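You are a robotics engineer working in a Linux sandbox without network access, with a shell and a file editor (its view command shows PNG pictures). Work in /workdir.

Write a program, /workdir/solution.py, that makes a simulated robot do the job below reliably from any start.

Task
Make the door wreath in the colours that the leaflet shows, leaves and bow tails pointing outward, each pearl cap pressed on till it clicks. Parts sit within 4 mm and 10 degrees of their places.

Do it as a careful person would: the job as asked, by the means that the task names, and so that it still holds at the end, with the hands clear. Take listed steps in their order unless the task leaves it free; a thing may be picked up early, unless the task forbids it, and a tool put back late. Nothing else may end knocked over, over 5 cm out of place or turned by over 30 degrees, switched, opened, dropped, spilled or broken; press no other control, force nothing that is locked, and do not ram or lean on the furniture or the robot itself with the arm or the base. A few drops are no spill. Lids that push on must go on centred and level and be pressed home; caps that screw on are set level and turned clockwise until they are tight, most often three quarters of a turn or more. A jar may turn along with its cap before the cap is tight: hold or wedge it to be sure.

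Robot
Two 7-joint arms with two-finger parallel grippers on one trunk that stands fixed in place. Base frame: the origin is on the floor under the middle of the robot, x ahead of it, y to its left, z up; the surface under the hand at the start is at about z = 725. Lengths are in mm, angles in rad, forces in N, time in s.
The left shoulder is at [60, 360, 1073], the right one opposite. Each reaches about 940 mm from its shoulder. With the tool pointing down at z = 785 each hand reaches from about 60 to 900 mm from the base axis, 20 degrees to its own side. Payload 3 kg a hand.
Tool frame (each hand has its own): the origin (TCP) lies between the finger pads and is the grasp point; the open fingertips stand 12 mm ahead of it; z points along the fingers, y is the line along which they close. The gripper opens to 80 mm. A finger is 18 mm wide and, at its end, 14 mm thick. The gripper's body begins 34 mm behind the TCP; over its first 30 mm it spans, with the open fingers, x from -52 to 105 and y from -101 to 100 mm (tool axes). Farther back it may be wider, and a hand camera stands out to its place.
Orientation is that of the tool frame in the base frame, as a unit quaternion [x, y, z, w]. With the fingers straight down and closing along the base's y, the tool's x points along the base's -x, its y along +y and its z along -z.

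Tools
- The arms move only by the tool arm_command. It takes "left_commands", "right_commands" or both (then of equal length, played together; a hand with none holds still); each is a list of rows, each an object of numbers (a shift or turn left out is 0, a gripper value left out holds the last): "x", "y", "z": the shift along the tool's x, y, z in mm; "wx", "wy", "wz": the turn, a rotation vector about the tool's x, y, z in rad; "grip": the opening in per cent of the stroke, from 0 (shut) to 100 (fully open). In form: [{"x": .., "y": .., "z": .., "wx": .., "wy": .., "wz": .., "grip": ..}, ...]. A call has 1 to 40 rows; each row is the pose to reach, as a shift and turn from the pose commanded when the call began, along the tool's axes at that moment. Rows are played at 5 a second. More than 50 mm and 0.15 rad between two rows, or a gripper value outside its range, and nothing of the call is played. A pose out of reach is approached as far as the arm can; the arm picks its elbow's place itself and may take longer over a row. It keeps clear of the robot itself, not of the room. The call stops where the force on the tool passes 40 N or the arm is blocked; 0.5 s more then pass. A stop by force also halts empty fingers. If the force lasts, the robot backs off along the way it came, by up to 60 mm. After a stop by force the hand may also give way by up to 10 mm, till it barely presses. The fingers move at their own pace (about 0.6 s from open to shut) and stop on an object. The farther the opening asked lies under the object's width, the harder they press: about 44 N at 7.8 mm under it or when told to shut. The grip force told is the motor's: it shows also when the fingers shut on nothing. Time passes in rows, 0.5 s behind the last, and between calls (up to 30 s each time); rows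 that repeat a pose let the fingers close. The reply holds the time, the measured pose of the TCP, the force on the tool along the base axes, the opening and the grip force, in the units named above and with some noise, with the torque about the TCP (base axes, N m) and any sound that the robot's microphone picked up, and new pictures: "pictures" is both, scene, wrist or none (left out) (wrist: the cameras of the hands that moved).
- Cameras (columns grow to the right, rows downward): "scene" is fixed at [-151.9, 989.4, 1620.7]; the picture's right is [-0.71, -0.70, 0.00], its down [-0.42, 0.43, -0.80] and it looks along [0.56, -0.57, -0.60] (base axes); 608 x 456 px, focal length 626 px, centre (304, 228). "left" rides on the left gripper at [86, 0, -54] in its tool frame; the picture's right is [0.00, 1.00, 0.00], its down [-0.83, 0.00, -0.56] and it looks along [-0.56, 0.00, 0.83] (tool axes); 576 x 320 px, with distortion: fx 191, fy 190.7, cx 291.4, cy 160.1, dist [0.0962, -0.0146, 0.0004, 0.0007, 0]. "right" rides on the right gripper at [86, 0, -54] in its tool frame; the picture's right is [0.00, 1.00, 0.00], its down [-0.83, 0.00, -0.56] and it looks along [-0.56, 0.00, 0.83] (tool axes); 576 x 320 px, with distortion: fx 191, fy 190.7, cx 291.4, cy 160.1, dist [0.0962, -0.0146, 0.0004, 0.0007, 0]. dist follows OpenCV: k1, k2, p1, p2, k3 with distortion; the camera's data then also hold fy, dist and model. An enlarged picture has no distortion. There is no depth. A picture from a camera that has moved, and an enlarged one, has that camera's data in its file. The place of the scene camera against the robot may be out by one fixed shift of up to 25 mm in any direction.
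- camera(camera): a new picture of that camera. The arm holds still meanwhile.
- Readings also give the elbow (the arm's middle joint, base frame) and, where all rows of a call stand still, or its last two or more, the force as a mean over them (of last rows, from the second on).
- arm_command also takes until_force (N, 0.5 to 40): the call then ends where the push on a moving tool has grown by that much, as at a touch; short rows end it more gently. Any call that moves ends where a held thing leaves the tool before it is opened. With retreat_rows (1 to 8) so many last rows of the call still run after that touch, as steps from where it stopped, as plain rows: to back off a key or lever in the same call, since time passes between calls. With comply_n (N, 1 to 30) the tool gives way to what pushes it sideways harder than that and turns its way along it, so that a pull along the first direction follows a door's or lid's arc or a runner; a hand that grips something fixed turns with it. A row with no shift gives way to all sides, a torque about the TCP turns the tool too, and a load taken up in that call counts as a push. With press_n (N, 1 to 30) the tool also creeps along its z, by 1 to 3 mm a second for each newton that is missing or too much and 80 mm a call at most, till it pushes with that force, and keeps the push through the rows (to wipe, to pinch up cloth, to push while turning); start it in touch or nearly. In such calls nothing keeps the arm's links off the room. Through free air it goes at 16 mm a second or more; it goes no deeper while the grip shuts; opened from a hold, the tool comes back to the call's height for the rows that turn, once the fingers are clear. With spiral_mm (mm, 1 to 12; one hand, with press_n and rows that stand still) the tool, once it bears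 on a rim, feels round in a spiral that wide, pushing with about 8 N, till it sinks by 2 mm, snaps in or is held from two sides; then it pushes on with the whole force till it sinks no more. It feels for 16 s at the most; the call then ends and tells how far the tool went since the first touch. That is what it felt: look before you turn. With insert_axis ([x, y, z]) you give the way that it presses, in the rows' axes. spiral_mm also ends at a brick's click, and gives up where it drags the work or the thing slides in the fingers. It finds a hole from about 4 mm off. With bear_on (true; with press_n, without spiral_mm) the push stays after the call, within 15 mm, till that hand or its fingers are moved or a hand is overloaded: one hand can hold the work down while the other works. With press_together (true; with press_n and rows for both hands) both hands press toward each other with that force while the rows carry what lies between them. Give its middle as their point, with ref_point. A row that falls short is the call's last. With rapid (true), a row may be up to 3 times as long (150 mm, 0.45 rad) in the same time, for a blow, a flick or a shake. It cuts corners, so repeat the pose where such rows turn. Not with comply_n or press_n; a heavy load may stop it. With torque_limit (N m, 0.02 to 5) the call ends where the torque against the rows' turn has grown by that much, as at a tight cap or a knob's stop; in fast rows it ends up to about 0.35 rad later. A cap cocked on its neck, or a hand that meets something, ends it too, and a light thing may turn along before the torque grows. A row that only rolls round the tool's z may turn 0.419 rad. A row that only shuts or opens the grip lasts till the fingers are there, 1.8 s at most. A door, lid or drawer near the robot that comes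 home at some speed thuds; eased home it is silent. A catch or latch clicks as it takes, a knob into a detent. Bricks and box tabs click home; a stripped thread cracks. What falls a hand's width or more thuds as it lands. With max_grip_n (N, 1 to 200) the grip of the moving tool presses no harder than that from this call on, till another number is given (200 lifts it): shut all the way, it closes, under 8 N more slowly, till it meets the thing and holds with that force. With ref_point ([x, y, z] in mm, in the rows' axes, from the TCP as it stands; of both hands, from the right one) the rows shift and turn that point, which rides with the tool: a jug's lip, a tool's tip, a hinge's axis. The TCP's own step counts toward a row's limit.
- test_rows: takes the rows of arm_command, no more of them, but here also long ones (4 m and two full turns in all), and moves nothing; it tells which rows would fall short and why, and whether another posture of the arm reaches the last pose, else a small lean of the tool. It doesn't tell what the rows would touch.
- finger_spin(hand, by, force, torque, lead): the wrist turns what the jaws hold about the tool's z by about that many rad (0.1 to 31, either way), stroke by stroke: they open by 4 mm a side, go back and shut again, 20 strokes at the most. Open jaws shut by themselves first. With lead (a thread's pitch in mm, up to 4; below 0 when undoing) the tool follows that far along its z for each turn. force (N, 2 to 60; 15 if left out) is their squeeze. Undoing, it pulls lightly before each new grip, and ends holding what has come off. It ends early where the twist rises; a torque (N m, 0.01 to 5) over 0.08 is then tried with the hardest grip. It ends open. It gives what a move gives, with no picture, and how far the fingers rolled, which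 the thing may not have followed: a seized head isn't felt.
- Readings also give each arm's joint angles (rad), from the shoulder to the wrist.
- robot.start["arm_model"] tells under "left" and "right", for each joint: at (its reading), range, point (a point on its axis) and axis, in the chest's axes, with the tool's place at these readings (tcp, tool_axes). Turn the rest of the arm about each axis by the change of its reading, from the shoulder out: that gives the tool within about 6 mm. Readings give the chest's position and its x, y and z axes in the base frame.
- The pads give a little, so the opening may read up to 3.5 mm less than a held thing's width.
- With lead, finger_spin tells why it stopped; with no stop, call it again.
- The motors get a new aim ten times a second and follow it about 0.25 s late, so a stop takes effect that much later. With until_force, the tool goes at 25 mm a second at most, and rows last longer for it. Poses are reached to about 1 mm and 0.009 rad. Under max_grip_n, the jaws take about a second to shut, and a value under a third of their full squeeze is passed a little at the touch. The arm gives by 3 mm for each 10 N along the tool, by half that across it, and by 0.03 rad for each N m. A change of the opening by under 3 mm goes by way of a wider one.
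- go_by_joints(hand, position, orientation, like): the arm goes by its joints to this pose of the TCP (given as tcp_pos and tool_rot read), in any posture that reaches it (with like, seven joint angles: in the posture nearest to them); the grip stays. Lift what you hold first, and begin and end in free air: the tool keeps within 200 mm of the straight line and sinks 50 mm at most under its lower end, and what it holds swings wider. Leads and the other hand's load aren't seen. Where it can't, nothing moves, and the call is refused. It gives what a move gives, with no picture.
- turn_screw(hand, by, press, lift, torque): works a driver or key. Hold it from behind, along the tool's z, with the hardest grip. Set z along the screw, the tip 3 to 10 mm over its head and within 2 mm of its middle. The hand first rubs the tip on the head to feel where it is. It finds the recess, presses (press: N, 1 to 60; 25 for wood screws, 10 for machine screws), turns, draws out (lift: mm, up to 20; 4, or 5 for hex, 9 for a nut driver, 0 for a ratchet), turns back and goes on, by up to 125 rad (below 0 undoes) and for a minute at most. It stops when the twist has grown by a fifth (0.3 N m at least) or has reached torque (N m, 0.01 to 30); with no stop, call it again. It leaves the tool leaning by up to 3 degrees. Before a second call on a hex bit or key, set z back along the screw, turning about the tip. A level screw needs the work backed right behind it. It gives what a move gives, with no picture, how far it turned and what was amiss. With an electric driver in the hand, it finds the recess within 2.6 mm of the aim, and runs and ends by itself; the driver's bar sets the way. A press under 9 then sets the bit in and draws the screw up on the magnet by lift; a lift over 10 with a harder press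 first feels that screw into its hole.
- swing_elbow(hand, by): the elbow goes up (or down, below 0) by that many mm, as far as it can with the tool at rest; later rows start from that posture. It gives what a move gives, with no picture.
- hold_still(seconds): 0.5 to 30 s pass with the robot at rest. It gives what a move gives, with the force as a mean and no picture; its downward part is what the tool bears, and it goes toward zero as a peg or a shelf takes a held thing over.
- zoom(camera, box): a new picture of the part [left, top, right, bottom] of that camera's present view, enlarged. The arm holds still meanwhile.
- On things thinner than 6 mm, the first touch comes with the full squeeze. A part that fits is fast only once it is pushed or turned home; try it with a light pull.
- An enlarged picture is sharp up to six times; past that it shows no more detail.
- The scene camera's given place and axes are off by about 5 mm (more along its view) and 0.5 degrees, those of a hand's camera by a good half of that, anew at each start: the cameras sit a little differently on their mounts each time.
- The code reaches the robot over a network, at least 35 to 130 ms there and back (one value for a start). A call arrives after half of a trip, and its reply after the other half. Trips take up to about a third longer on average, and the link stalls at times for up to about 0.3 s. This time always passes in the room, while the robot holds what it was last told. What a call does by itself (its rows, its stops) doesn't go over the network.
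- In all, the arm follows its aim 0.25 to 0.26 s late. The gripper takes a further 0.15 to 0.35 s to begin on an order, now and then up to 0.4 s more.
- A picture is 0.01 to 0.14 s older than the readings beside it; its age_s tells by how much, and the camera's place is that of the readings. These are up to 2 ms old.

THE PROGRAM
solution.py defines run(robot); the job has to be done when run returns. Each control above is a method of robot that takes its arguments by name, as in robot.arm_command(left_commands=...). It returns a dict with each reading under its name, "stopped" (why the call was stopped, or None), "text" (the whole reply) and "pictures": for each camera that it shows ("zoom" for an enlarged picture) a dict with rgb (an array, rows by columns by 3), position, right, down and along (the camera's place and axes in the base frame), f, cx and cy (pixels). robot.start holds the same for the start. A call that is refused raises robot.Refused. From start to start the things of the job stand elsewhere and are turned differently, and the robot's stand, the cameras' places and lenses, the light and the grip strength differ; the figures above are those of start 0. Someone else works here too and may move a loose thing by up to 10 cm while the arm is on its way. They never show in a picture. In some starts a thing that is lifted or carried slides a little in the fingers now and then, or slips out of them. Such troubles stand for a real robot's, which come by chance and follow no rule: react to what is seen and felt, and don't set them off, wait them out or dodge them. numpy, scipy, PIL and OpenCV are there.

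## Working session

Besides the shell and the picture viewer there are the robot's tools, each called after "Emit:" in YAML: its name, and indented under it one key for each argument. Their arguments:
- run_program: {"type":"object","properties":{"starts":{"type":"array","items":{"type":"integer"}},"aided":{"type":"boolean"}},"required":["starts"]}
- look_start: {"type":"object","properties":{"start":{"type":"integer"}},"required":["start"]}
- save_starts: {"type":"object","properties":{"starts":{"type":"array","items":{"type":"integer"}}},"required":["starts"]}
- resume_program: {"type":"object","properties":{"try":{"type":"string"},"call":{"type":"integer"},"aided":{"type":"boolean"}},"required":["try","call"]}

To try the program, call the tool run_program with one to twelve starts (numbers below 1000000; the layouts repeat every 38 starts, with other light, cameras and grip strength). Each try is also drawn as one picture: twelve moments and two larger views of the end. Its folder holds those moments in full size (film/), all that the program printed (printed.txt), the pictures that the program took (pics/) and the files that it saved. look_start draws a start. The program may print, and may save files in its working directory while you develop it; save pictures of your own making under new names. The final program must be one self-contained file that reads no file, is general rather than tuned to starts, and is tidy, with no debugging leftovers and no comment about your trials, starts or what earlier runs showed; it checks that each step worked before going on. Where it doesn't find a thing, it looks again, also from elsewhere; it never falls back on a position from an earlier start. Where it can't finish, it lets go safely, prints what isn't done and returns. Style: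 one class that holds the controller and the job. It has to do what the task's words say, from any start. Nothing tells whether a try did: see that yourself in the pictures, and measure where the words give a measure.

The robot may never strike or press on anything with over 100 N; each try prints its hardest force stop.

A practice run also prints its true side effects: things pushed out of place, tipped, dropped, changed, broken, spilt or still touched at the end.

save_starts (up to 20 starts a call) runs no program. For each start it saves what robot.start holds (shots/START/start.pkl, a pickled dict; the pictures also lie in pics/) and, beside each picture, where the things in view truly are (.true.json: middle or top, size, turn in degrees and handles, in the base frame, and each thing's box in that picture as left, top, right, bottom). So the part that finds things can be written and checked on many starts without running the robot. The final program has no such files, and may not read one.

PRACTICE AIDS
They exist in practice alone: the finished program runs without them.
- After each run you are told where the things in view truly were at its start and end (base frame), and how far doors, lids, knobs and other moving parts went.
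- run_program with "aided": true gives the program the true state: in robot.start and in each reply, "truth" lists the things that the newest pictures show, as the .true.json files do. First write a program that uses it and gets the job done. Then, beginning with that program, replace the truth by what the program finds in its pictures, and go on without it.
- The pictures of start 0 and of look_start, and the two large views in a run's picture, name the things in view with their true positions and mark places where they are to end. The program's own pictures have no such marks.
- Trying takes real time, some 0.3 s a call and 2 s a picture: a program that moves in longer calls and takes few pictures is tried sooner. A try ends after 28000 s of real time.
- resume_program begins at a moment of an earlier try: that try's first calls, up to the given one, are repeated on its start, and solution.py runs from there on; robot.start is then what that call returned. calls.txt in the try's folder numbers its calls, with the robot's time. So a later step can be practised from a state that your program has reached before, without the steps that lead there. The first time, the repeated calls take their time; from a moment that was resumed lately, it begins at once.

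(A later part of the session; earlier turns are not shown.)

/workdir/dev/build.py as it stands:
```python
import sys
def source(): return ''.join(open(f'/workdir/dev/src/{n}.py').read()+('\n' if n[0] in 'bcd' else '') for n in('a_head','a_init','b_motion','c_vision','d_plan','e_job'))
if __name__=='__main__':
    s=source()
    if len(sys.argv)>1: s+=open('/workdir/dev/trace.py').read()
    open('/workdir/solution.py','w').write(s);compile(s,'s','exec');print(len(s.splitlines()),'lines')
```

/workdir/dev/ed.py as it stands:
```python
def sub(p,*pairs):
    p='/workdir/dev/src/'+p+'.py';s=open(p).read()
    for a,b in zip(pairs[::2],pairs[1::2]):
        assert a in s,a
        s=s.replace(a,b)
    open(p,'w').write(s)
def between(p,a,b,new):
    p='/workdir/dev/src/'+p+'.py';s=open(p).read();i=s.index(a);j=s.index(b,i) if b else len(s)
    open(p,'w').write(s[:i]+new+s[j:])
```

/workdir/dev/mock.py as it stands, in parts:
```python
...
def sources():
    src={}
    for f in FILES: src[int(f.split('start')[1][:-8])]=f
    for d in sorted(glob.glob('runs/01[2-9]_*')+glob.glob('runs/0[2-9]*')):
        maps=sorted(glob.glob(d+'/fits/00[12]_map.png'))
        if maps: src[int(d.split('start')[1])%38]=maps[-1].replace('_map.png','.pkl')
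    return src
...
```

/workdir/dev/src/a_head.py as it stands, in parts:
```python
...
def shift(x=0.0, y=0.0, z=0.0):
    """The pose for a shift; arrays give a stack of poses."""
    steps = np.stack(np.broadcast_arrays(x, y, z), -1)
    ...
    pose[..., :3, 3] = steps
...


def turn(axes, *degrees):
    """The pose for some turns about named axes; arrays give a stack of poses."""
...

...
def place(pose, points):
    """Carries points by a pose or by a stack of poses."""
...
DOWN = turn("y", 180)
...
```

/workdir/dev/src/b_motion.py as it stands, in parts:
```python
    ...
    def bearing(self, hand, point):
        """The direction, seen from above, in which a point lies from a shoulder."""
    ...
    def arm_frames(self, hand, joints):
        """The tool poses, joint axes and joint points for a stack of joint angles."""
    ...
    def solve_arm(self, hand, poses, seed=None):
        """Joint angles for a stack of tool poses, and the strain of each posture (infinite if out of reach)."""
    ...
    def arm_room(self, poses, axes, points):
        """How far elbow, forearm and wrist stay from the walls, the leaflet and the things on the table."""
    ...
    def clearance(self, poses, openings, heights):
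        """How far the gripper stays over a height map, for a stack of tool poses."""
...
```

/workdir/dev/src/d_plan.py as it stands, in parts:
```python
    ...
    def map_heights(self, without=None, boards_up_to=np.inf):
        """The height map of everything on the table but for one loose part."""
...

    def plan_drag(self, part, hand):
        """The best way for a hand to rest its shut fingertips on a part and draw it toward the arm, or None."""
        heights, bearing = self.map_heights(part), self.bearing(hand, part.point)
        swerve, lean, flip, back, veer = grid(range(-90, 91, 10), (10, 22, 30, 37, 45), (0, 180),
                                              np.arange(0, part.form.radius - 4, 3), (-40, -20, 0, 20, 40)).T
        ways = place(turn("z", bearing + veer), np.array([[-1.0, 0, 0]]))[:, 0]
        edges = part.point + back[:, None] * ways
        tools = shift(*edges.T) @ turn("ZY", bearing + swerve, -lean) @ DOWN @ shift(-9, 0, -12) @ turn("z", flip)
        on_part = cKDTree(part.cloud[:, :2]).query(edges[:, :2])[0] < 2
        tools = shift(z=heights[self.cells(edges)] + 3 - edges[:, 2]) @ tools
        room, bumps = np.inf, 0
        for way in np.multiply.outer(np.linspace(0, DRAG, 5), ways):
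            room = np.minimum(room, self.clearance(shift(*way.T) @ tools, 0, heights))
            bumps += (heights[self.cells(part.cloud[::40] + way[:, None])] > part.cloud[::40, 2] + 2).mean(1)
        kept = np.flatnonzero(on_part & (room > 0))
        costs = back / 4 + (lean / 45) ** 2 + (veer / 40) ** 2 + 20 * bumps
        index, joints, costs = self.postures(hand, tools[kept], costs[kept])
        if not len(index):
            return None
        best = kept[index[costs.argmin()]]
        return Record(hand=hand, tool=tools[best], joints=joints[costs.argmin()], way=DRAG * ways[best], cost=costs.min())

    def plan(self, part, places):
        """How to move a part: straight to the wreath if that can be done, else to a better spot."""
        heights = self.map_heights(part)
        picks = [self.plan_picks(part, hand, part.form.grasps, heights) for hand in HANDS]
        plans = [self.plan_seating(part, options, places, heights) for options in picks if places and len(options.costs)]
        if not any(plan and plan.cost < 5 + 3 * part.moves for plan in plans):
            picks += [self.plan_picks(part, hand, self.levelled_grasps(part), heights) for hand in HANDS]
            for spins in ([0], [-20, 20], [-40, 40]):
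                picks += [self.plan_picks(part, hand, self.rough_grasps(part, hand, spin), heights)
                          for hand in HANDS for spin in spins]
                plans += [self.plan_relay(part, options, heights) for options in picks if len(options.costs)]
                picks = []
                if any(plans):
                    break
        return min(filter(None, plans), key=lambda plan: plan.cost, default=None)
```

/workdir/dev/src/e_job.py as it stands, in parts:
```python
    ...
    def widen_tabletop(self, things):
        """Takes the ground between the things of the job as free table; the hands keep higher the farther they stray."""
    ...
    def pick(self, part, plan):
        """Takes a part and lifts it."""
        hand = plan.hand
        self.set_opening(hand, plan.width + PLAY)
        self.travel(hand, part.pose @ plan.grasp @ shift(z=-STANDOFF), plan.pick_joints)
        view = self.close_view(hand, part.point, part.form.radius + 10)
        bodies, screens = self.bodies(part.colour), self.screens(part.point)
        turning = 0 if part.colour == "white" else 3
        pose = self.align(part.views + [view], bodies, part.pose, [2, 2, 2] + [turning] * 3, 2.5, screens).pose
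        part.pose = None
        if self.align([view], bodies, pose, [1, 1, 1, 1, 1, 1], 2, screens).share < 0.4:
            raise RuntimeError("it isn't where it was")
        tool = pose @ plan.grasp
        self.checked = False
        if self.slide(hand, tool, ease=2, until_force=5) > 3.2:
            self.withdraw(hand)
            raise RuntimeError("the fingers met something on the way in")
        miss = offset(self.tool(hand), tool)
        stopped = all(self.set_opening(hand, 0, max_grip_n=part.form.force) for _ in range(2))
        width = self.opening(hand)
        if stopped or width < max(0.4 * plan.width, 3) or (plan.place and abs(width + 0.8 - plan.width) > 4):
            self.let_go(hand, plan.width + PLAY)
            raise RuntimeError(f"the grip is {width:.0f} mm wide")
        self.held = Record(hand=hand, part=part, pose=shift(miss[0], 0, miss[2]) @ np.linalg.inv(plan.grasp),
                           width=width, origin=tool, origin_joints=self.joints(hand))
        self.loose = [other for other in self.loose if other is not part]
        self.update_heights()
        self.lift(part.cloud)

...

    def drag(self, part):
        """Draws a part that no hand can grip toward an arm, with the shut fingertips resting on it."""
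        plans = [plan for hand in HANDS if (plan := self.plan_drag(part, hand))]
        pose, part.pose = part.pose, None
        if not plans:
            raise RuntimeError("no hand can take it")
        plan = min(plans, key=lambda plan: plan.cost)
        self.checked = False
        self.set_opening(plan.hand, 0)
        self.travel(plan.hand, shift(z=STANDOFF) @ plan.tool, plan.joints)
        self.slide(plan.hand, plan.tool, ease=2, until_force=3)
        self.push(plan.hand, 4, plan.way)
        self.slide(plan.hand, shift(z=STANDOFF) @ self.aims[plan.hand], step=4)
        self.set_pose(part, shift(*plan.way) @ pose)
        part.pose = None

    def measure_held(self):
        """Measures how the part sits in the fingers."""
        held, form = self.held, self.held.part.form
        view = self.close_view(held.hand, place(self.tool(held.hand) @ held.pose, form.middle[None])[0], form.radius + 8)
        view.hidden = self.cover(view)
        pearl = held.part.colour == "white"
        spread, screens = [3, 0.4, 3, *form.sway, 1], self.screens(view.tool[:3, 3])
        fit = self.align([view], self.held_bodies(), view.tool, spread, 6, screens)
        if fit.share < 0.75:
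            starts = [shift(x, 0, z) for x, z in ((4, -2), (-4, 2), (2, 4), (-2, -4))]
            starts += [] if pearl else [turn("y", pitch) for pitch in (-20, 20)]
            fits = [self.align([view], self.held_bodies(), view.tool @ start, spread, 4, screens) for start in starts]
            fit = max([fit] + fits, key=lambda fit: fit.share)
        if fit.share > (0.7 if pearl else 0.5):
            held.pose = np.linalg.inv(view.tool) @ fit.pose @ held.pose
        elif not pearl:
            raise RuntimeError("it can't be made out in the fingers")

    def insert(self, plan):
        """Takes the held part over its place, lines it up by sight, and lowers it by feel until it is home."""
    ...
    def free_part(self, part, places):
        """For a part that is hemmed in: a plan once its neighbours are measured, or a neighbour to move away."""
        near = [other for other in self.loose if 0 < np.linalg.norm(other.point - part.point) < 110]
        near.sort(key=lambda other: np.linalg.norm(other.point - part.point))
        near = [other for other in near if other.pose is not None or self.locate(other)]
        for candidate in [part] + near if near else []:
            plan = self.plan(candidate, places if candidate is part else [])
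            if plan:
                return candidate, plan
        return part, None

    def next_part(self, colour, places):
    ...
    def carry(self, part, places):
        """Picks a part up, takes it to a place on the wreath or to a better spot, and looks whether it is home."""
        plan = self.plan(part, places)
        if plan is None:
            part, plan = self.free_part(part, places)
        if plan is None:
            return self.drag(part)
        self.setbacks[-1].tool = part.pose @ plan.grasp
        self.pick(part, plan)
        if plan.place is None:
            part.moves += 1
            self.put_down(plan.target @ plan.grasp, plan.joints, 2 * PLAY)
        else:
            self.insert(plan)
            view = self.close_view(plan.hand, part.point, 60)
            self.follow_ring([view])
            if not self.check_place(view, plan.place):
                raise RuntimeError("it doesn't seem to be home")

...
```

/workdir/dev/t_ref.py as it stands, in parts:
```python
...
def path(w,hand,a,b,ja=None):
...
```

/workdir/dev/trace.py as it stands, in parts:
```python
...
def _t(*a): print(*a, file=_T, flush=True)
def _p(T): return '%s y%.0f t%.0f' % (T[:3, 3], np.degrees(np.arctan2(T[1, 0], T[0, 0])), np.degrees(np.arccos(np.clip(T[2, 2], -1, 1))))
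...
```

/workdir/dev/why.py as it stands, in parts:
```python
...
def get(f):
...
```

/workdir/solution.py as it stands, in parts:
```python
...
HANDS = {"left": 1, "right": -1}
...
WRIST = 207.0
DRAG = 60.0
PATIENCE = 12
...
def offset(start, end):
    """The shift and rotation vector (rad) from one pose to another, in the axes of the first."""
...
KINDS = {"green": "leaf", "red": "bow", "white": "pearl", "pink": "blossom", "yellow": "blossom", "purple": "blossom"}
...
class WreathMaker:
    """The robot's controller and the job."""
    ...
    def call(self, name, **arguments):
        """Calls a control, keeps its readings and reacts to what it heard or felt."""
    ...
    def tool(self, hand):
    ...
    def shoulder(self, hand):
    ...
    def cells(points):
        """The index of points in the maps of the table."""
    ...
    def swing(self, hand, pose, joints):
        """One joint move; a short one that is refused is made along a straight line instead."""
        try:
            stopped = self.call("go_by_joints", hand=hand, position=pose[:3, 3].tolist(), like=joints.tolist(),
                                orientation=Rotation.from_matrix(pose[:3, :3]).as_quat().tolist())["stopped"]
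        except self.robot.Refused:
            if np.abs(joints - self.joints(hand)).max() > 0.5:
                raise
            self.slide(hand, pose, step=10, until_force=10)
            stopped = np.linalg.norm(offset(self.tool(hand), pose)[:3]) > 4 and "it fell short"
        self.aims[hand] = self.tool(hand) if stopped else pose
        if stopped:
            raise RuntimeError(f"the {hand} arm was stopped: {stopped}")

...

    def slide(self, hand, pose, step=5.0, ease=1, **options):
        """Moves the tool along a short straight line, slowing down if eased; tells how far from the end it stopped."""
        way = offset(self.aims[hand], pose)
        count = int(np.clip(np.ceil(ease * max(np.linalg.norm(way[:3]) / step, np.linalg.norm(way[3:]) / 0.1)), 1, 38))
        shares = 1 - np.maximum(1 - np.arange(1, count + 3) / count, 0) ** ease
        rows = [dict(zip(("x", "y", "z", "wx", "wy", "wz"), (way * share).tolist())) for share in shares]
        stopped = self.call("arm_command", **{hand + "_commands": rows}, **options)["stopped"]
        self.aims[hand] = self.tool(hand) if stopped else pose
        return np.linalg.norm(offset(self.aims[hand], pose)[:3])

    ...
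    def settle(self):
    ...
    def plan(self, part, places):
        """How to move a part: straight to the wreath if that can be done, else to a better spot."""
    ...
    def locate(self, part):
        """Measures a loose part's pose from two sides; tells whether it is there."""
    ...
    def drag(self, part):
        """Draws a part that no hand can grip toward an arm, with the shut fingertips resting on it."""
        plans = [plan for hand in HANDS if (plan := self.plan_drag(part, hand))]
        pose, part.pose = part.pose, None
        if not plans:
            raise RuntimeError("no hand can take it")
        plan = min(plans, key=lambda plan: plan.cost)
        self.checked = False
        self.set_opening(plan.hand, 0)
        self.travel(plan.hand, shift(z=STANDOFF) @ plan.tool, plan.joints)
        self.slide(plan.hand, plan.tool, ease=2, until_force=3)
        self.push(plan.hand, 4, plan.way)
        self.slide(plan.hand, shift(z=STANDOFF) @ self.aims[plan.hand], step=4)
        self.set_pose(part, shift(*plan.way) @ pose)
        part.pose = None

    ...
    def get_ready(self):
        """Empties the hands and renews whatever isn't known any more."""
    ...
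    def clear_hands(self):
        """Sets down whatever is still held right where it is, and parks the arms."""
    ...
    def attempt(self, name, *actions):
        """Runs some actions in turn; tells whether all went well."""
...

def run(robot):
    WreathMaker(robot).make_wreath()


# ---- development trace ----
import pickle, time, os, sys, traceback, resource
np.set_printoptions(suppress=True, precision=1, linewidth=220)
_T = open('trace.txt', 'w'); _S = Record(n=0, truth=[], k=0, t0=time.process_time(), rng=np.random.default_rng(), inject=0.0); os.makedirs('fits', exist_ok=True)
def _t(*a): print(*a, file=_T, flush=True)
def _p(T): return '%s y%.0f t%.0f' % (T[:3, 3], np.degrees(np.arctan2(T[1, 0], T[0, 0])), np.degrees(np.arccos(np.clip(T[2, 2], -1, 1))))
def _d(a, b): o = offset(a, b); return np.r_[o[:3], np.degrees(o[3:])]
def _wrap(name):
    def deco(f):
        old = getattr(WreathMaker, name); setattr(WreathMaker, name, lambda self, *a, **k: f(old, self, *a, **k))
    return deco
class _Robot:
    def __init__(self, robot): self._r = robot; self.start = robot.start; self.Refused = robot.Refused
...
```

```bash
cd /workdir; for r in 96 21; do grep -E "DRAG|TROUBLE|drag/" runs/023_start$r/trace.txt | sed -e 's/stopped in row \([0-9]*\) ([a-z ]*): the force on the tool changed.*/STOP\1/' -e 's/  */ /g' -e 's/\[ /[/g' -e 's/ \]/]/g' | grep -v set_opening | cut -c1-170; done
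```

```text
TROUBLE #102 drag: no hand can take it ['drag']
 #112 drag/slide l [640.9 483.3 755.8] F [-1.5 1.1 2.4] w 0.0 STOP14
 #113 drag/push l [583.3 469. 748.] F [2.1 0.2 6.3] w 0.0 
 #116 drag/slide l [582.3 469.6 793.] F [-0.5 0.5 -0.2] w 0.0 
DRAG yellow 45 15 40 from [663.8 487. 730.6] y16 t22 want [-58.7 -12.6 0.] got [-1.8 0.6 -0.7] [661.8 487.9 729.8] y74 t20
 #137 drag/slide r [366.5 236.8 743.2] F [-0.2 0.1 -0.8] w 0.0 
 #138 drag/push r [340.3 183.8 740.] F [2.1 3.6 5.8] w 0.0 
 #141 drag/slide r [339.5 183.8 786.2] F [-0.2 0.1 0.] w 0.0 
DRAG pink 45 18 0 from [372.7 253.9 725.6] y75 t2 want [-27.3 -53.5 0.] got [-74.8 -62.6 0.1] [297.6 191. 725.7] y45 t2
TROUBLE #155 drag: no hand can take it ['drag']
 #164 drag/slide l [656. 496. 754.4] F [-0.2 -0.2 -0.4] w 0.0 STOP11
 #165 drag/push l [602.8 523.9 741.2] F [0.1 0.7 0.5] w 0.0 
 #167 drag/slide l [602.9 523.6 786.8] F [-0.5 0.3 0.7] w 0.0 
DRAG yellow 45 6 0 from [661.8 488.2 730.2] y-165 t21 want [-53.1 27.9 0.] got [-3.4 -0.4 0.1] [658.4 487.9 730.2] y-174 t21
 #184 drag/slide r [292.8 174.2 750.9] F [-0.4 -0.9 -0.8] w 0.0 STOP13
 #185 drag/push r [269.3 119.1 740.3] F [0. -0.5 -0.6] w 0.0 
 #187 drag/slide r [269.9 117.9 784.5] F [0.5 -0.2 0.] w 0.0 
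DRAG pink 45 18 40 from [297.5 191.1 725.2] y45 t1 want [-23.8 -55.1 0.] got [-3. 0. -0.2] [294.5 191.3 725.] y122 t1
 #203 drag/slide r [876.3 -308.9 769.1] F [0.5 0.4 1.4] w 0.0 STOP7
 #204 drag/push r [832.5 -350.8 762.] F [-0.1 -0.2 -0.4] w 0.0 
 #206 drag/slide r [832.6 -351. 806.8] F [0.4 -0.1 0.3] w 0.0 
DRAG green 45 3 0 from [881.1 -317. 736.1] y1 t22 want [-43.2 -41.6 0.] got [-24.2 -12.1 2.7] [864.1 -326.2 734.2] y-78 t90
TROUBLE #219 drag: no hand can take it ['drag']
 #230 drag/slide l [848.6 519. 757.8] F [-0.5 -0.7 -0.4] w 0.0 STOP10
 #231 drag/push l [788.8 506.7 756.5] F [0.5 -0.1 0.6] w 0.0 
 #233 drag/slide l [789.6 507.2 801.2] F [0.4 0.1 -0.5] w 0.0 
DRAG white 45 0 0 from [849.5 517.1 724.8] y169 t0 want [-58.8 -11.7 0.] got [-38.9 -7.1 0.4] [810.6 510. 725.2] y-146 t0
TROUBLE #245 drag: no hand can take it ['drag']
TROUBLE #102 drag: no hand can take it ['drag']
 #112 drag/slide l [471.1 580.2 750.5] F [-0.7 -0.4 0.6] w 0.0 STOP13
 #113 drag/push l [418.5 551.3 742.3] F [0.3 -0.6 0.] w 0.0 
 #115 drag/slide l [419.1 551.1 787.2] F [-0.7 -0.4 0.3] w 0.0 
DRAG yellow 45 15 40 from [483.6 589.3 725.1] y149 t1 want [-52.8 -28.6 0.] got [-1.2 -1.2 -0.3] [482.4 588.1 724.9] y149 t1
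 #132 drag/slide r [472.2 400.2 747.9] F [0.1 -0.1 0.1] w 0.2 STOP14
 #133 drag/push r [445.4 349.5 739.9] F [2.2 1.7 4.4] w 0.2 
 #136 drag/slide r [443.4 348.1 783.4] F [0.5 -0.4 -0.6] w 0.2 
DRAG yellow 45 18 0 from [482.4 418.6 724.9] y136 t2 want [-28.6 -52.7 0.] got [-6.1 -1.8 0.4] [476.1 416.8 725.3] y158 t1
TROUBLE #150 drag: no hand can take it ['drag']
 #159 drag/slide l [477.7 582.4 750.6] F [-0.8 -0.4 0.3] w 0.0 STOP13
 #160 drag/push l [424.6 555.1 744.9] F [-0.4 -0.3 0.6] w 0.0 
 #162 drag/slide l [425.7 554.1 789.3] F [-0.4 0. -0.1] w 0.0 
DRAG yellow 45 6 0 from [482.1 588.1 724.9] y149 t1 want [-52.8 -28.5 0.] got [-7.4 -3.8 0.4] [474.7 584.3 725.3] y29 t1
 #178 drag/slide l [460.6 405.8 750.4] F [0.8 0.5 0.1] w 0.0 STOP13
 #179 drag/push l [407.3 377.3 742.] F [-0.7 0.4 0.1] w 0.0 
 #181 drag/slide l [405.8 377.3 786.9] F [0. -0.5 1.3] w 0.0 
DRAG yellow 45 18 40 from [476. 416.5 724.9] y38 t2 want [-53.1 -27.9 0.] got [10.8 -15.9 -1.1] [487.7 392.8 730.6] y6 t81
TROUBLE #194 drag: no hand can take it ['drag']
 #206 drag/slide l [792.1 53.5 764.1] F [0. 0.3 0.4] w 0.0 STOP8
 #207 drag/push l [736.9 76.6 746.8] F [-0.2 -0.1 -0.3] w 0.0 
 #209 drag/slide l [736.5 76.1 792.] F [-0.4 0. -0.2] w 0.0 
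DRAG green 45 15 0 from [812.5 35.4 737.1] y15 t23 want [-55.4 23. 0.] got [1. -0.2 -0.9] [813.6 35.3 736.2] y15 t23
 #229 drag/slide l [748.2 633.6 757.9] F [-0.9 0.4 1.3] w 0.0 STOP10
 #230 drag/push l [688.1 631.6 757.8] F [0.7 -0.5 3.3] w 0.0 
 #233 drag/slide l [687.9 631.3 803.8] F [-0.3 0.4 -0.5] w 0.0 
DRAG white 45 0 0 from [748.4 632. 725.8] y-107 t0 want [-60. -1.6 0.] got [-50.1 -1.6 -0.3] [698.3 630.4 725.5] y-103 t0
 #248 drag/slide l [769.7 272.4 757.6] F [-0.1 0.3 0.4] w 0.0 STOP10
 #249 drag/push l [709.7 278.9 746.4] F [0.6 -0.1 -0.2] w 0.0 
 #251 drag/slide l [710.1 279.3 790.3] F [0.4 0.3 0.7] w 0.0 
TROUBLE #260 drag: lost after []
 #271 drag/slide l [394.6 -71.6 769.9] F [0. 0. 0.6] w 0.0 STOP6
 #272 drag/push l [358. -24.1 763.] F [-0.6 0.2 -1.1] w 0.0 
 #274 drag/slide l [358.9 -24. 808.2] F [0.3 0.9 -0.1] w 0.0 
DRAG red 45 12 0 from [396.4 -77.8 737.7] y-145 t0 want [-36.5 47.6 0.] got [-9.9 14. 0.] [390. -69. 734.9] y-144 t52
```

```bash
cd /workdir; cat > dev/t_dr.py <<'E'
import sys;sys.path.insert(0,'dev')
from t_rel import *
w,p=get('runs/015_start21/fits/057_plan.pkl');w.widen_tabletop(p.point[None]);print(p.point)
b=w.bearing('left',p.point)
for back in(0,12):
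 for lean in(22,30,37,45):
  for sw in(0,-30,30):
    e=p.point+S.place(S.turn('z',b),np.array([[-back,0,0.]]))[0];e[2]=728
    T=(S.shift(*e)@S.turn('ZY',b+sw,-lean)@S.DOWN@S.shift(-9,0,-12)@S.turn('z',np.array([0,180])))
    j,s=w.solve_arm('left',T);P,A,Q=w.arm_frames('left',j)
    print(back,lean,sw,'tcp z%.0f'%T[0,2,3],'room',w.clearance(T,0,w.map_heights(p)).round(1),'miss',np.linalg.norm((P-T)[:,:3,3],axis=1).round(1),'arm',w.arm_room(P,A,Q).round(),s.round(1),j[1].round(2))
E
python dev/t_dr.py
```

```text
[924.63 477.62 733.49]
0 22 0 tcp z742 room [2.4 2.4] miss [17.3 17.3] arm [92. 92.] [inf inf] [-0.14  1.61  0.    0.36 -0.    0.77 -3.14]
0 22 -30 tcp z742 room [-0.1  2.4] miss [23.1 22.6] arm [85. 86.] [inf inf] [-0.28  1.61  0.52  0.4  -0.35  0.83 -3.71]
0 22 30 tcp z742 room [2.4 2.4] miss [23.1 23.1] arm [83. 83.] [inf inf] [-0.08  1.61 -0.14  0.35 -0.09  0.84 -2.48]
0 30 0 tcp z743 room [-1.3  2.3] miss [2.3 2.3] arm [67. 67.] [inf inf] [-0.14  1.61  0.    0.43 -0.    0.58 -3.14]
0 30 -30 tcp z743 room [-15.7   2.3] miss [10.3 10.4] arm [61. 59.] [inf inf] [-0.36  1.65  0.75  0.45 -0.52  0.7  -3.75]
0 30 30 tcp z743 room [-61.5 -61.5] miss [10.3 10.3] arm [61. 61.] [inf inf] [-0.05  1.58 -0.19  0.45 -0.18  0.68 -2.38]
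0 37 0 tcp z743 room [-13.4   2.3] miss [0. 0.] arm [43. 43.] [0.5 0.5] [-0.14  1.47  0.    0.76 -0.    0.27 -3.14]
0 37 -30 tcp z743 room [-29.7   2.3] miss [1.4 3.9] arm [36. 33.] [inf inf] [-0.48  1.7   1.    0.58 -0.77  0.57 -3.74]
0 37 30 tcp z743 room [-56.3 -56.3] miss [1.4 1.4] arm [36. 36.] [inf inf] [-0.06  1.58 -0.16  0.49 -0.39  0.57 -2.22]
0 45 0 tcp z743 room [-27.3   2.3] miss [0. 0.] arm [15. 15.] [0.3 0.3] [-0.14  1.46  0.    0.85 -0.    0.04 -3.14]
0 45 -30 tcp z743 room [-45.6   2.3] miss [0.  6.5] arm [18.  4.] [0.7 inf] [-0.62  1.74  1.13  0.77 -0.93  0.4  -3.72]
0 45 30 tcp z743 room [-53.7 -53.7] miss [0. 0.] arm [18. 19.] [0.7 0.7] [-0.08  1.49 -0.1   0.67 -0.83  0.43 -1.87]
12 22 0 tcp z742 room [2.4 2.4] miss [6.3 6.3] arm [91. 91.] [inf inf] [-0.14  1.55  0.    0.47 -0.    0.73 -3.14]
12 22 -30 tcp z742 room [-6.6  2.4] miss [12.5 12.4] arm [86. 85.] [inf inf] [-0.3   1.6   0.54  0.43 -0.38  0.82 -3.71]
12 22 30 tcp z742 room [-15.7   2.4] miss [12.5 12.5] arm [81. 81.] [inf inf] [-0.07  1.56 -0.13  0.44 -0.12  0.81 -2.47]
12 30 0 tcp z743 room [-1.3  2.3] miss [0. 0.] arm [66. 66.] [0.3 0.3] [-0.14  1.42  0.    0.79 -0.    0.41 -3.14]
12 30 -30 tcp z743 room [-20.3   2.3] miss [0.  0.8] arm [58. 57.] [1.2 inf] [-0.43  1.64  0.84  0.55 -0.66  0.68 -3.7 ]
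12 30 30 tcp z743 room [-40.7 -40.7] miss [0. 0.] arm [58. 58.] [1.2 1.2] [-0.09  1.53 -0.06  0.53 -0.36  0.66 -2.32]
12 37 0 tcp z743 room [-13.4   2.3] miss [0. 0.] arm [43. 43.] [0.1 0.1] [-0.14  1.38  0.    0.93 -0.    0.19 -3.14]
12 37 -30 tcp z743 room [-32.4   2.3] miss [0.  0.1] arm [39. 32.] [0.4 inf] [-0.58  1.66  1.    0.75 -0.86  0.52 -3.66]
12 37 30 tcp z743 room [-49.1 -35.5] miss [0. 0.] arm [39. 39.] [0.4 0.4] [-0.08  1.42 -0.09  0.78 -0.59  0.47 -2.08]
12 45 0 tcp z743 room [-27.3   2.3] miss [0. 0.] arm [15. 15.] [0.1 0.2] [-0.14  1.39  0.    0.99 -0.   -0.03 -3.14]
12 45 -30 tcp z743 room [-46.3   2.3] miss [0.  2.6] arm [24.  3.] [0.3 inf] [-0.68  1.72  1.1   0.87 -0.96  0.37 -3.67]
12 45 30 tcp z743 room [-67.1 -32.9] miss [0. 0.] arm [24. 24.] [0.3 0.3] [-0.07  1.39 -0.13  0.85 -0.91  0.37 -1.75]
```

```bash
cd /workdir; python - <<'E'
import sys;sys.path.insert(0,'dev')
from ed import *
between('b_motion','    def slide(','        self.aims[hand] = self.tool(hand)\n        self.settle()','''    def rows_to(self, hand, pose, step, ease=1):
        """The rows for a short straight line, slowing down toward its end if eased."""
        way = offset(self.aims[hand], pose)
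        count = int(np.clip(np.ceil(ease * max(np.linalg.norm(way[:3]) / step, np.linalg.norm(way[3:]) / 0.1)), 1, 38))
        shares = 1 - np.maximum(1 - np.arange(1, count + 3) / count, 0) ** ease
        return [dict(zip(("x", "y", "z", "wx", "wy", "wz"), (way * share).tolist())) for share in shares]

    def slide(self, hand, pose, step=5.0, ease=1, **options):
        """Moves the tool along a short straight line; tells how far from the end it stopped."""
        rows = self.rows_to(hand, pose, step, ease)
        stopped = self.call("arm_command", **{hand + "_commands": rows}, **options)["stopped"]
        self.aims[hand] = self.tool(hand) if stopped else pose
        return np.linalg.norm(offset(self.aims[hand], pose)[:3])

    def push(self, hand, force, further_rows=(), **options):
        """Presses straight down with a force, keeps it up through any further rows, then takes the load off."""
        rows, down = [{}] * 10 + list(further_rows), (-self.tool(hand)[2, :3]).tolist()
        self.call("arm_command", **{hand + "_commands": rows}, press_n=force, insert_axis=down, **options)
''')
sub('a_head','DRAG = 60.0','DRAG = 40.0')
sub('e_job','self.push(plan.hand, 4, plan.way)','self.push(plan.hand, 8, self.rows_to(plan.hand, shift(*plan.way) @ self.aims[plan.hand], 3))')
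E
cat > dev/mk_drag.py <<'E'
import sys;sys.path.insert(0,'dev')
from build import source
s=source()
a="        kept = np.flatnonzero(on_part & (room > 0))\n";assert a in s
s=s.replace(a,"        kept = np.flatnonzero(on_part & (room > 0) & (lean >= _S.lean) & (back >= _S.back) & (np.abs(swerve) <= _S.swerve))\n")
s+=open('dev/trace.py').read()+'''
def run(robot):
    self = WreathMaker(robot); self.get_ready()
    far = lambda p: -min(np.linalg.norm((p.point - self.shoulder(h))[:2]) for h in HANDS)
    def some(kind): return sorted([p for p in self.loose if KINDS[p.colour] == kind and self.boards[self.cells(p.point)] < 726], key=far)
    tests = [(p, l, b, 60) for p, l, b in zip(some('blossom')[:3] * 3, (37, 37, 37, 30, 30, 30, 30, 22, 22), (18, 12, 15, 21, 6, 18, 12, 15, 0))]
    tests += [(p, 30, b, 60) for p, b in zip(some('leaf')[:3], (3, 15, 9))] + [(p, l, 0, 60) for p, l in zip(some('pearl')[:2], (37, 22))] + [(p, 30, 12, 60) for p in some('bow')]
    for p, _S.lean, _S.back, _S.swerve in tests:
        def act():
            if not self.locate(p): raise RuntimeError('lost')
            a = p.pose; pa = p.point; self.drag(p); want = p.point - pa
            if not self.locate(p): raise RuntimeError('lost after')
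            _t('DRAG', p.colour, _S.lean, _S.back, 'from', _p(a), 'want', want, 'got', p.point - pa, _p(p.pose)[-10:])
        self.attempt('drag', act)
    self.clear_hands()
'''
open('solution.py','w').write(s);compile(s,'s','exec')
E
python dev/mk_drag.py
cat > dev/dr.sh <<'E'
for d in runs/$1_*; do grep -E "DRAG|TROUBLE|drag/push|drag/slide.*stopped" $d/trace.txt | sed -e 's/stopped in row \([0-9]*\) ([a-z ]*): the force on the tool changed.*/STOP\1/' -e 's/  */ /g' -e 's/\[ /[/g' -e 's/ \]/]/g' -e 's/ w 0.[0-9]//' -e 's/drag\/\([a-z]*\) [lr] \[[^ ]* [^ ]* /\1 z/' | awk '/^ #/{printf "%s",$0;next}{print " " $0}' | cut -c1-230; done
E
```

```text
(no output)
```

Emit:
run_program:
  starts: [96,21]

```text
start 96: the program ran to its end; ended at 654 s after 352 calls; force stops 0; side effects: none; picture: runs/024_start96/film.png
truly, at the start (base frame, mm): wreath ring middle [658.0, 31.0, 741.0], turned -90.0 degrees; pink blossom middle [373.0, 254.0, 733.0], turned -135.0 degrees; leaf sprig middle [602.0, -489.0, 733.0], turned -168.0 degrees; yellow blossom middle [664.0, 490.0, 738.0], turned 108.0 degrees; leaf sprig middle [599.0, -280.0, 747.0], turned -50.0 degrees; purple blossom middle [889.0, 260.0, 733.0], turned 9.0 degrees; leaf sprig middle [767.0, -466.0, 733.0], turned -138.0 degrees; purple blossom middle [519.0, 287.0, 741.0], turned -4.0 degrees; leaf sprig middle [881.0, -300.0, 733.0], turned 1.0 degrees; yellow blossom middle [695.0, 304.0, 741.0], turned -104.0 degrees; leaf sprig middle [786.0, -158.0, 740.0], turned 105.0 degrees; pink blossom middle [696.0, 214.0, 741.0], turned 60.0 degrees; leaf sprig middle [515.0, -275.0, 737.0], turned -17.0 degrees; ribbon bow middle [579.0, -371.0, 748.0], turned 61.0 degrees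; pearl cap middle [762.0, 291.0, 742.0], turned 32.0 degrees; pearl cap middle [849.0, 517.0, 734.0], turned 103.0 degrees
truly, at the end (base frame, mm): wreath ring middle [658.0, 31.0, 741.0], turned -90.0 degrees; pink blossom middle [356.0, 218.0, 733.0], turned -150.0 degrees; leaf sprig middle [602.0, -489.0, 733.0], turned -168.0 degrees; yellow blossom middle [648.0, 497.0, 736.0], turned 96.0 degrees; leaf sprig middle [599.0, -280.0, 747.0], turned -50.0 degrees; purple blossom middle [899.0, 264.0, 733.0], turned 26.0 degrees; leaf sprig middle [740.0, -473.0, 740.0], turned -68.0 degrees; purple blossom middle [519.0, 287.0, 741.0], turned -4.0 degrees; leaf sprig middle [857.0, -315.0, 740.0], turned -66.0 degrees; yellow blossom middle [695.0, 304.0, 741.0], turned -104.0 degrees; leaf sprig middle [786.0, -158.0, 740.0], turned 105.0 degrees; pink blossom middle [696.0, 214.0, 741.0], turned 60.0 degrees; leaf sprig middle [515.0, -275.0, 737.0], turned -17.0 degrees; ribbon bow middle [579.0, -371.0, 748.0], turned 61.0 degrees; pearl cap middle [762.0, 291.0, 742.0], turned 32.0 degrees; pearl cap middle [812.0, 510.0, 734.0], turned 103.0 degrees
drag: no hand can take it
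drag: no hand can take it

start 21: the program ran to its end; ended at 762 s after 397 calls; force stops 3, the hardest at 40 N; side effects: none; picture: runs/024_start21/film.png
truly, at the start (base frame, mm): wreath ring middle [566.0, 138.0, 741.0], turned -80.0 degrees; pink blossom middle [925.0, 478.0, 733.0], turned 71.0 degrees; leaf sprig middle [809.0, 52.0, 733.0], turned 15.0 degrees; yellow blossom middle [482.0, 419.0, 733.0], turned -134.0 degrees; leaf sprig middle [806.0, -122.0, 741.0], turned -17.0 degrees; purple blossom middle [774.0, 406.0, 741.0], turned -126.0 degrees; leaf sprig middle [922.0, -243.0, 733.0], turned -79.0 degrees; purple blossom middle [661.0, 514.0, 741.0], turned 57.0 degrees; leaf sprig middle [861.0, -350.0, 733.0], turned -176.0 degrees; yellow blossom middle [484.0, 589.0, 733.0], turned -1.0 degrees; leaf sprig middle [685.0, -83.0, 746.0], turned 177.0 degrees; pink blossom middle [648.0, 386.0, 741.0], turned -61.0 degrees; leaf sprig middle [592.0, -291.0, 741.0], turned -10.0 degrees; ribbon bow middle [406.0, -91.0, 740.0], turned 35.0 degrees; pearl cap middle [652.0, 659.0, 734.0], turned -42.0 degrees; pearl cap middle [606.0, 323.0, 742.0], turned 27.0 degrees
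truly, at the end (base frame, mm): wreath ring middle [566.0, 138.0, 741.0], turned -80.0 degrees; pink blossom middle [924.0, 476.0, 733.0], turned 69.0 degrees; leaf sprig middle [809.0, 52.0, 733.0], turned 15.0 degrees; yellow blossom middle [463.0, 417.0, 733.0], turned -135.0 degrees; leaf sprig middle [806.0, -122.0, 741.0], turned -17.0 degrees; purple blossom middle [774.0, 406.0, 741.0], turned -126.0 degrees; leaf sprig middle [893.0, -247.0, 749.0], turned -82.0 degrees; purple blossom middle [661.0, 514.0, 741.0], turned 57.0 degrees; leaf sprig middle [861.0, -350.0, 733.0], turned -176.0 degrees; yellow blossom middle [446.0, 570.0, 733.0], turned 11.0 degrees; leaf sprig middle [685.0, -83.0, 746.0], turned 177.0 degrees; pink blossom middle [648.0, 386.0, 741.0], turned -61.0 degrees; leaf sprig middle [592.0, -291.0, 741.0], turned -10.0 degrees; ribbon bow middle [394.0, -76.0, 750.0], turned 40.0 degrees; pearl cap middle [652.0, 659.0, 734.0], turned -42.0 degrees; pearl cap middle [606.0, 323.0, 742.0], turned 27.0 degrees
```

```bash
cd /workdir; bash dev/dr.sh 024
```

```text
 #105 slide z748.3] F [-0.3 0.1 0.] STOP16 #106 push z740.1] F [3. -0.4 6.1]  DRAG pink 37 18 from [925. 477.7 725.4] y101 t2 want [-39.6 -5.4 0.] got [-0.2 -3.2 0.1] .6] y30 t2
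 #124 slide z751.] F [0.1 0.1 0.1] STOP13 #125 push z740.3] F [3.9 0.6 8.1]  DRAG yellow 37 12 from [483.8 589.4 725.2] y-91 t1 want [-35.2 -19.1 0.] got [-3.4 -2.4 0.1] 3] y148 t1
 #143 slide z750.5] F [-0.6 -0.3 0.1] STOP12 #144 push z750.5] F [-1.1 0.5 0.1] stopped in row 14 (left hand): the force on the tool passed its limit at 40 N (the readings are from after the stop); the commanded pose is now the me
 #162 slide z747.5] F [0.3 0.2 0.8] STOP15 #163 push z740.] F [6. 0.6 6.4]  DRAG pink 30 21 from [924.6 474.5 725.6] y-90 t2 want [-39.7 -5.2 0.] got [0.2 2.4 -0.4] 3] y100 t3
 #182 slide z750.5] F [0.5 -0.3 -0.1] STOP12 #183 push z750.6] F [3.2 1.6 9.]  DRAG yellow 30 6 from [480.2 586.9 724.9] y-92 t1 want [-35.2 -19. 0.] got [-32.6 -18.6 0.1]] y147 t1
 #203 slide z750.6] F [0.2 0.8 0.8] STOP13 #204 push z740.3] F [-0.2 0.7 0.2] stopped in row 24 (left hand): the force on the tool passed its limit at 40 N (the readings are from after the stop); the commanded pose is now the meas
 #223 slide z749.9] F [-0.3 -0.4 -0.2] STOP14 #224 push z740.1] F [5.8 1. 7.5]  DRAG pink 30 12 from [924.3 476.8 725.7] y-139 t2 want [-39.6 -5.4 0.] got [-0.2 -0.7 -0.1] .6] y99 t2
 #242 slide z751.3] F [-0.1 -0.3 0.9] STOP12 #243 push z739.8] F [6.8 1.5 8.3]  DRAG yellow 22 15 from [447.7 568.3 725.] y147 t1 want [-35.2 -18.9 0.] got [-1.5 1.6 0.7] 7] y101 t2
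 #261 slide z750.2] F [0. 0.4 1.4] STOP13 #262 push z750.3] F [-0.9 0.7 0.] stopped in row 19 (left hand): the force on the tool passed its limit at 40 N (the readings are from after the stop); the commanded pose is now the measur
 #281 slide z768.1] F [0.9 0.1 1.1] STOP6 #282 push z761.] F [-0.4 0. 2.1]  DRAG green 30 3 from [904.9 -246. 736.2] y-79 t22 want [-39.6 -5.4 0.] got [-29.2 -4.4 9.7]] y-82 t68
 #302 slide z761.7] F [0.3 0.7 0.1] STOP9 #303 push z740.1] F [6.5 -3.5 9.]  DRAG green 30 15 from [813.1 35.2 736.2] y15 t22 want [-36.9 15.3 0.] got [-0.3 0.2 0.] 9] y15 t21
 #323 slide z770.6] F [0.2 0.2 0.3] STOP6 #324 push z740.] F [5.4 0.2 8.3]  DRAG green 30 9 from [859.6 -332.8 736.4] y-176 t22 want [-40. -0.7 0.] got [0.1 -0.5 0.2] y-176 t22
 #344 slide z758.2] F [0. -0.3 0.1] STOP10 #345 push z758.] F [1.6 1.2 7.9]  DRAG white 37 0 from [748.2 632. 725.3] y-103 t0 want [-37.2 -14.7 0.] got [-36.4 -15.7 0.4]] y-156 t0
 #363 slide z757.8] F [-0.5 -0.2 2.3] STOP10 #364 push z757.6] F [2.6 -0.3 7.6]  DRAG white 22 0 from [765.9 273.4 725.3] y-20 t0 want [-39.7 4.9 0.] got [-39.3 5. 0.3]] y-102 t0
 #385 slide z770.4] F [0.3 0.5 2.] STOP6 #386 push z752.1] F [-1.3 -0.4 1.8]  DRAG red 30 12 from [396.5 -77.8 737.8] y-145 t0 want [-24.4 31.7 0.] got [-10.6 13. -0.3] y-140 t53
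 #106 slide z750.1] F [-0.4 0.8 -0.5] STOP13 #107 push z740.2] F [6.5 -1.4 8.8]  DRAG purple 37 18 from [888.9 259.7 725.6] y99 t1 want [-39.7 4.8 0.] got [5.4 0.6 0.2] 8] y165 t2
 #125 slide z754.] F [-0.1 -0.3 0.1] STOP11 #126 push z740.1] F [2.9 -2.2 8.1]  DRAG yellow 37 12 from [663.8 486.9 730.9] y15 t23 want [-35.4 18.7 0.] got [-3.8 1.5 -0.8] y-103 t20
 #146 slide z750.5] F [-0.5 -0.2 0.6] STOP13 #147 push z740.3] F [-1.3 -2.9 9.7]  DRAG pink 37 15 from [372.7 253.9 725.9] y75 t1 want [-18.2 -35.6 0.] got [2.2 -5.7 -0.4] .5] y53 t1
 #167 slide z749.9] F [-0.2 -0.5 0.1] STOP14 #168 push z740.1] F [8. -2. 8.6]  DRAG purple 30 21 from [894.8 260.6 725.3] y-135 t2 want [-39.7 4.7 0.] got [3.1 3.2 0.3] 6] y178 t2
 #186 slide z755.6] F [1.1 0.9 0.7] STOP11 #187 push z740.2] F [-3.1 0.2 5.1]  DRAG yellow 30 6 from [659.9 488.8 730.1] y-104 t21 want [-35.4 18.6 0.] got [-4.4 1.2 -0.2]] y140 t19
 #208 slide z751.] F [-0.3 -0.2 1.] STOP12 #209 push z740.1] F [3.9 5.2 8.1]  DRAG pink 30 18 from [374.8 248.6 725.4] y54 t1 want [-18.4 -35.5 0.] got [-2.6 1.5 0.1] 5.6] y0 t1
 #229 slide z749.8] F [0.5 0.2 0.] STOP13 #230 push z740.3] F [5.2 -1.2 6.9]  DRAG purple 30 12 from [897.9 263.8 725.4] y-123 t2 want [-39.7 4.6 0.] got [0.8 0. 0.3] 8] y116 t2
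 #248 slide z754.3] F [0.3 -0.1 0.6] STOP11 #249 push z740.5] F [-1.3 -2.3 7.]  DRAG yellow 22 15 from [655.3 490.2 729.6] y78 t19 want [-39.7 5.2 0.] got [-6.7 3.5 -0.7] y-174 t16
 #270 slide z749.9] F [0. -1.2 0.5] STOP13 #271 push z750.1] F [-0.5 1.2 7.5]  DRAG pink 22 0 from [372.3 249.9 725.6] y60 t1 want [-18.2 -35.6 0.] got [-16.3 -31.9 0.1] .7] y60 t1
 #290 slide z769.8] F [-0.3 -0.1 0.4] STOP6 #291 push z755.6] F [-1.7 -0.3 0.9]  DRAG green 30 3 from [880.7 -317.3 736.7] y1 t22 want [-28.8 -27.8 0.] got [-23.4 -16.2 1.8]] y-66 t90
 TROUBLE #306 drag: no hand can take it ['drag']
 #315 slide z771.] F [0.1 -0.3 0.6] STOP6 #316 push z753.2] F [-2. -0.1 3.2]  DRAG green 30 9 from [755.7 -452.7 736.4] y-138 t22 want [-39.6 5.8 0.] got [-28.6 -6.7 2.1]] y-68 t90
 #334 slide z758.1] F [-0.5 0.2 -0.9] STOP10 #335 push z757.9] F [2.9 1. 7.8]  DRAG white 37 0 from [849.6 517. 725.] y151 t0 want [-39.2 -7.8 0.] got [-38.1 -7. 0.1] 2] y127 t0
 TROUBLE #350 drag: no hand can take it ['drag']
```

```bash
cd /workdir; python - <<'E'
import sys;sys.path.insert(0,'dev')
from ed import *
old=open('dev/src_017/b_motion.py').read();i=old.index('    def slide(');j=old.index('        self.aims[hand] = self.tool(hand)\n        self.settle()')
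between('b_motion','    def rows_to(','        self.aims[hand] = self.tool(hand)\n        self.settle()',old[i:j])
between('d_plan','    def plan_drag(','    def plan(self','')
between('e_job','    def drag(','    def measure_held(','')
sub('a_head','DRAG = 40.0\n','')
sub('e_job','''        if plan is None:
            return self.drag(part)
''','','''        return part, None
''','''        part.pose = None
        raise RuntimeError("no hand can take it")
''')
E
sed -i '/plan_drag/,$d' dev/t_far.py; sed -i '$d' dev/t_far.py; cat dev/t_far.py | tail -2 | cut -c1-80
python - <<'E'
import re
s=open('/workdir/dev/mock.py').read()
s=s.replace("if maps: src","if maps and not d.endswith('017_start45'): src")
open('/workdir/dev/mock.py','w').write(s)
E
diff dev/src_017 dev/src | grep -c '^[<>]'; (OMP_NUM_THREADS=1 python dev/mock.py 7 21 20 8 > /tmp/m1.txt 2>&1 & OMP_NUM_THREADS=1 python dev/mock.py 37 13 4 22 > /tmp/m2.txt 2>&1; wait); cat /tmp/m1.txt /tmp/m2.txt
```

```text
        w,p=get('runs/%s/fits/%03d_plan.pkl'%(r.replace('/','_start'),int(k)));w
        print(r,k,p.point.round(),'moves',p.moves,'r%.0f'%min(np.linalg.norm((p.
78
The wreath is done.
7 rss292 legs 143 20s g:r-1(3.4) g:r-5(3.2)
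The wreath is done.
21 rss345 legs 147 21s g:l-5(3.5) g:rR(3.8) g:r3(4.4) p:l2(3.9)
The wreath is done.
20 rss406 legs 153 21s g:rR(6.1)
The wreath is done.
8 rss437 legs 140 20s g:r5(6.3) g:r-5(3.0)
The wreath is done.
37 rss292 legs 140 20s g:r-5(3.5)
The wreath is done.
13 rss337 legs 155 23s g:rR(6.9)
The wreath is done.
4 rss385 legs 151 22s g:r-3(3.4) p:l2(2.7)
The wreath is done.
22 rss443 legs 157 21s w:l-2(3.7)
```

```bash
cd /workdir; cp -r dev/src dev/src_025; python dev/build.py dev
```

```text
1736 lines
```

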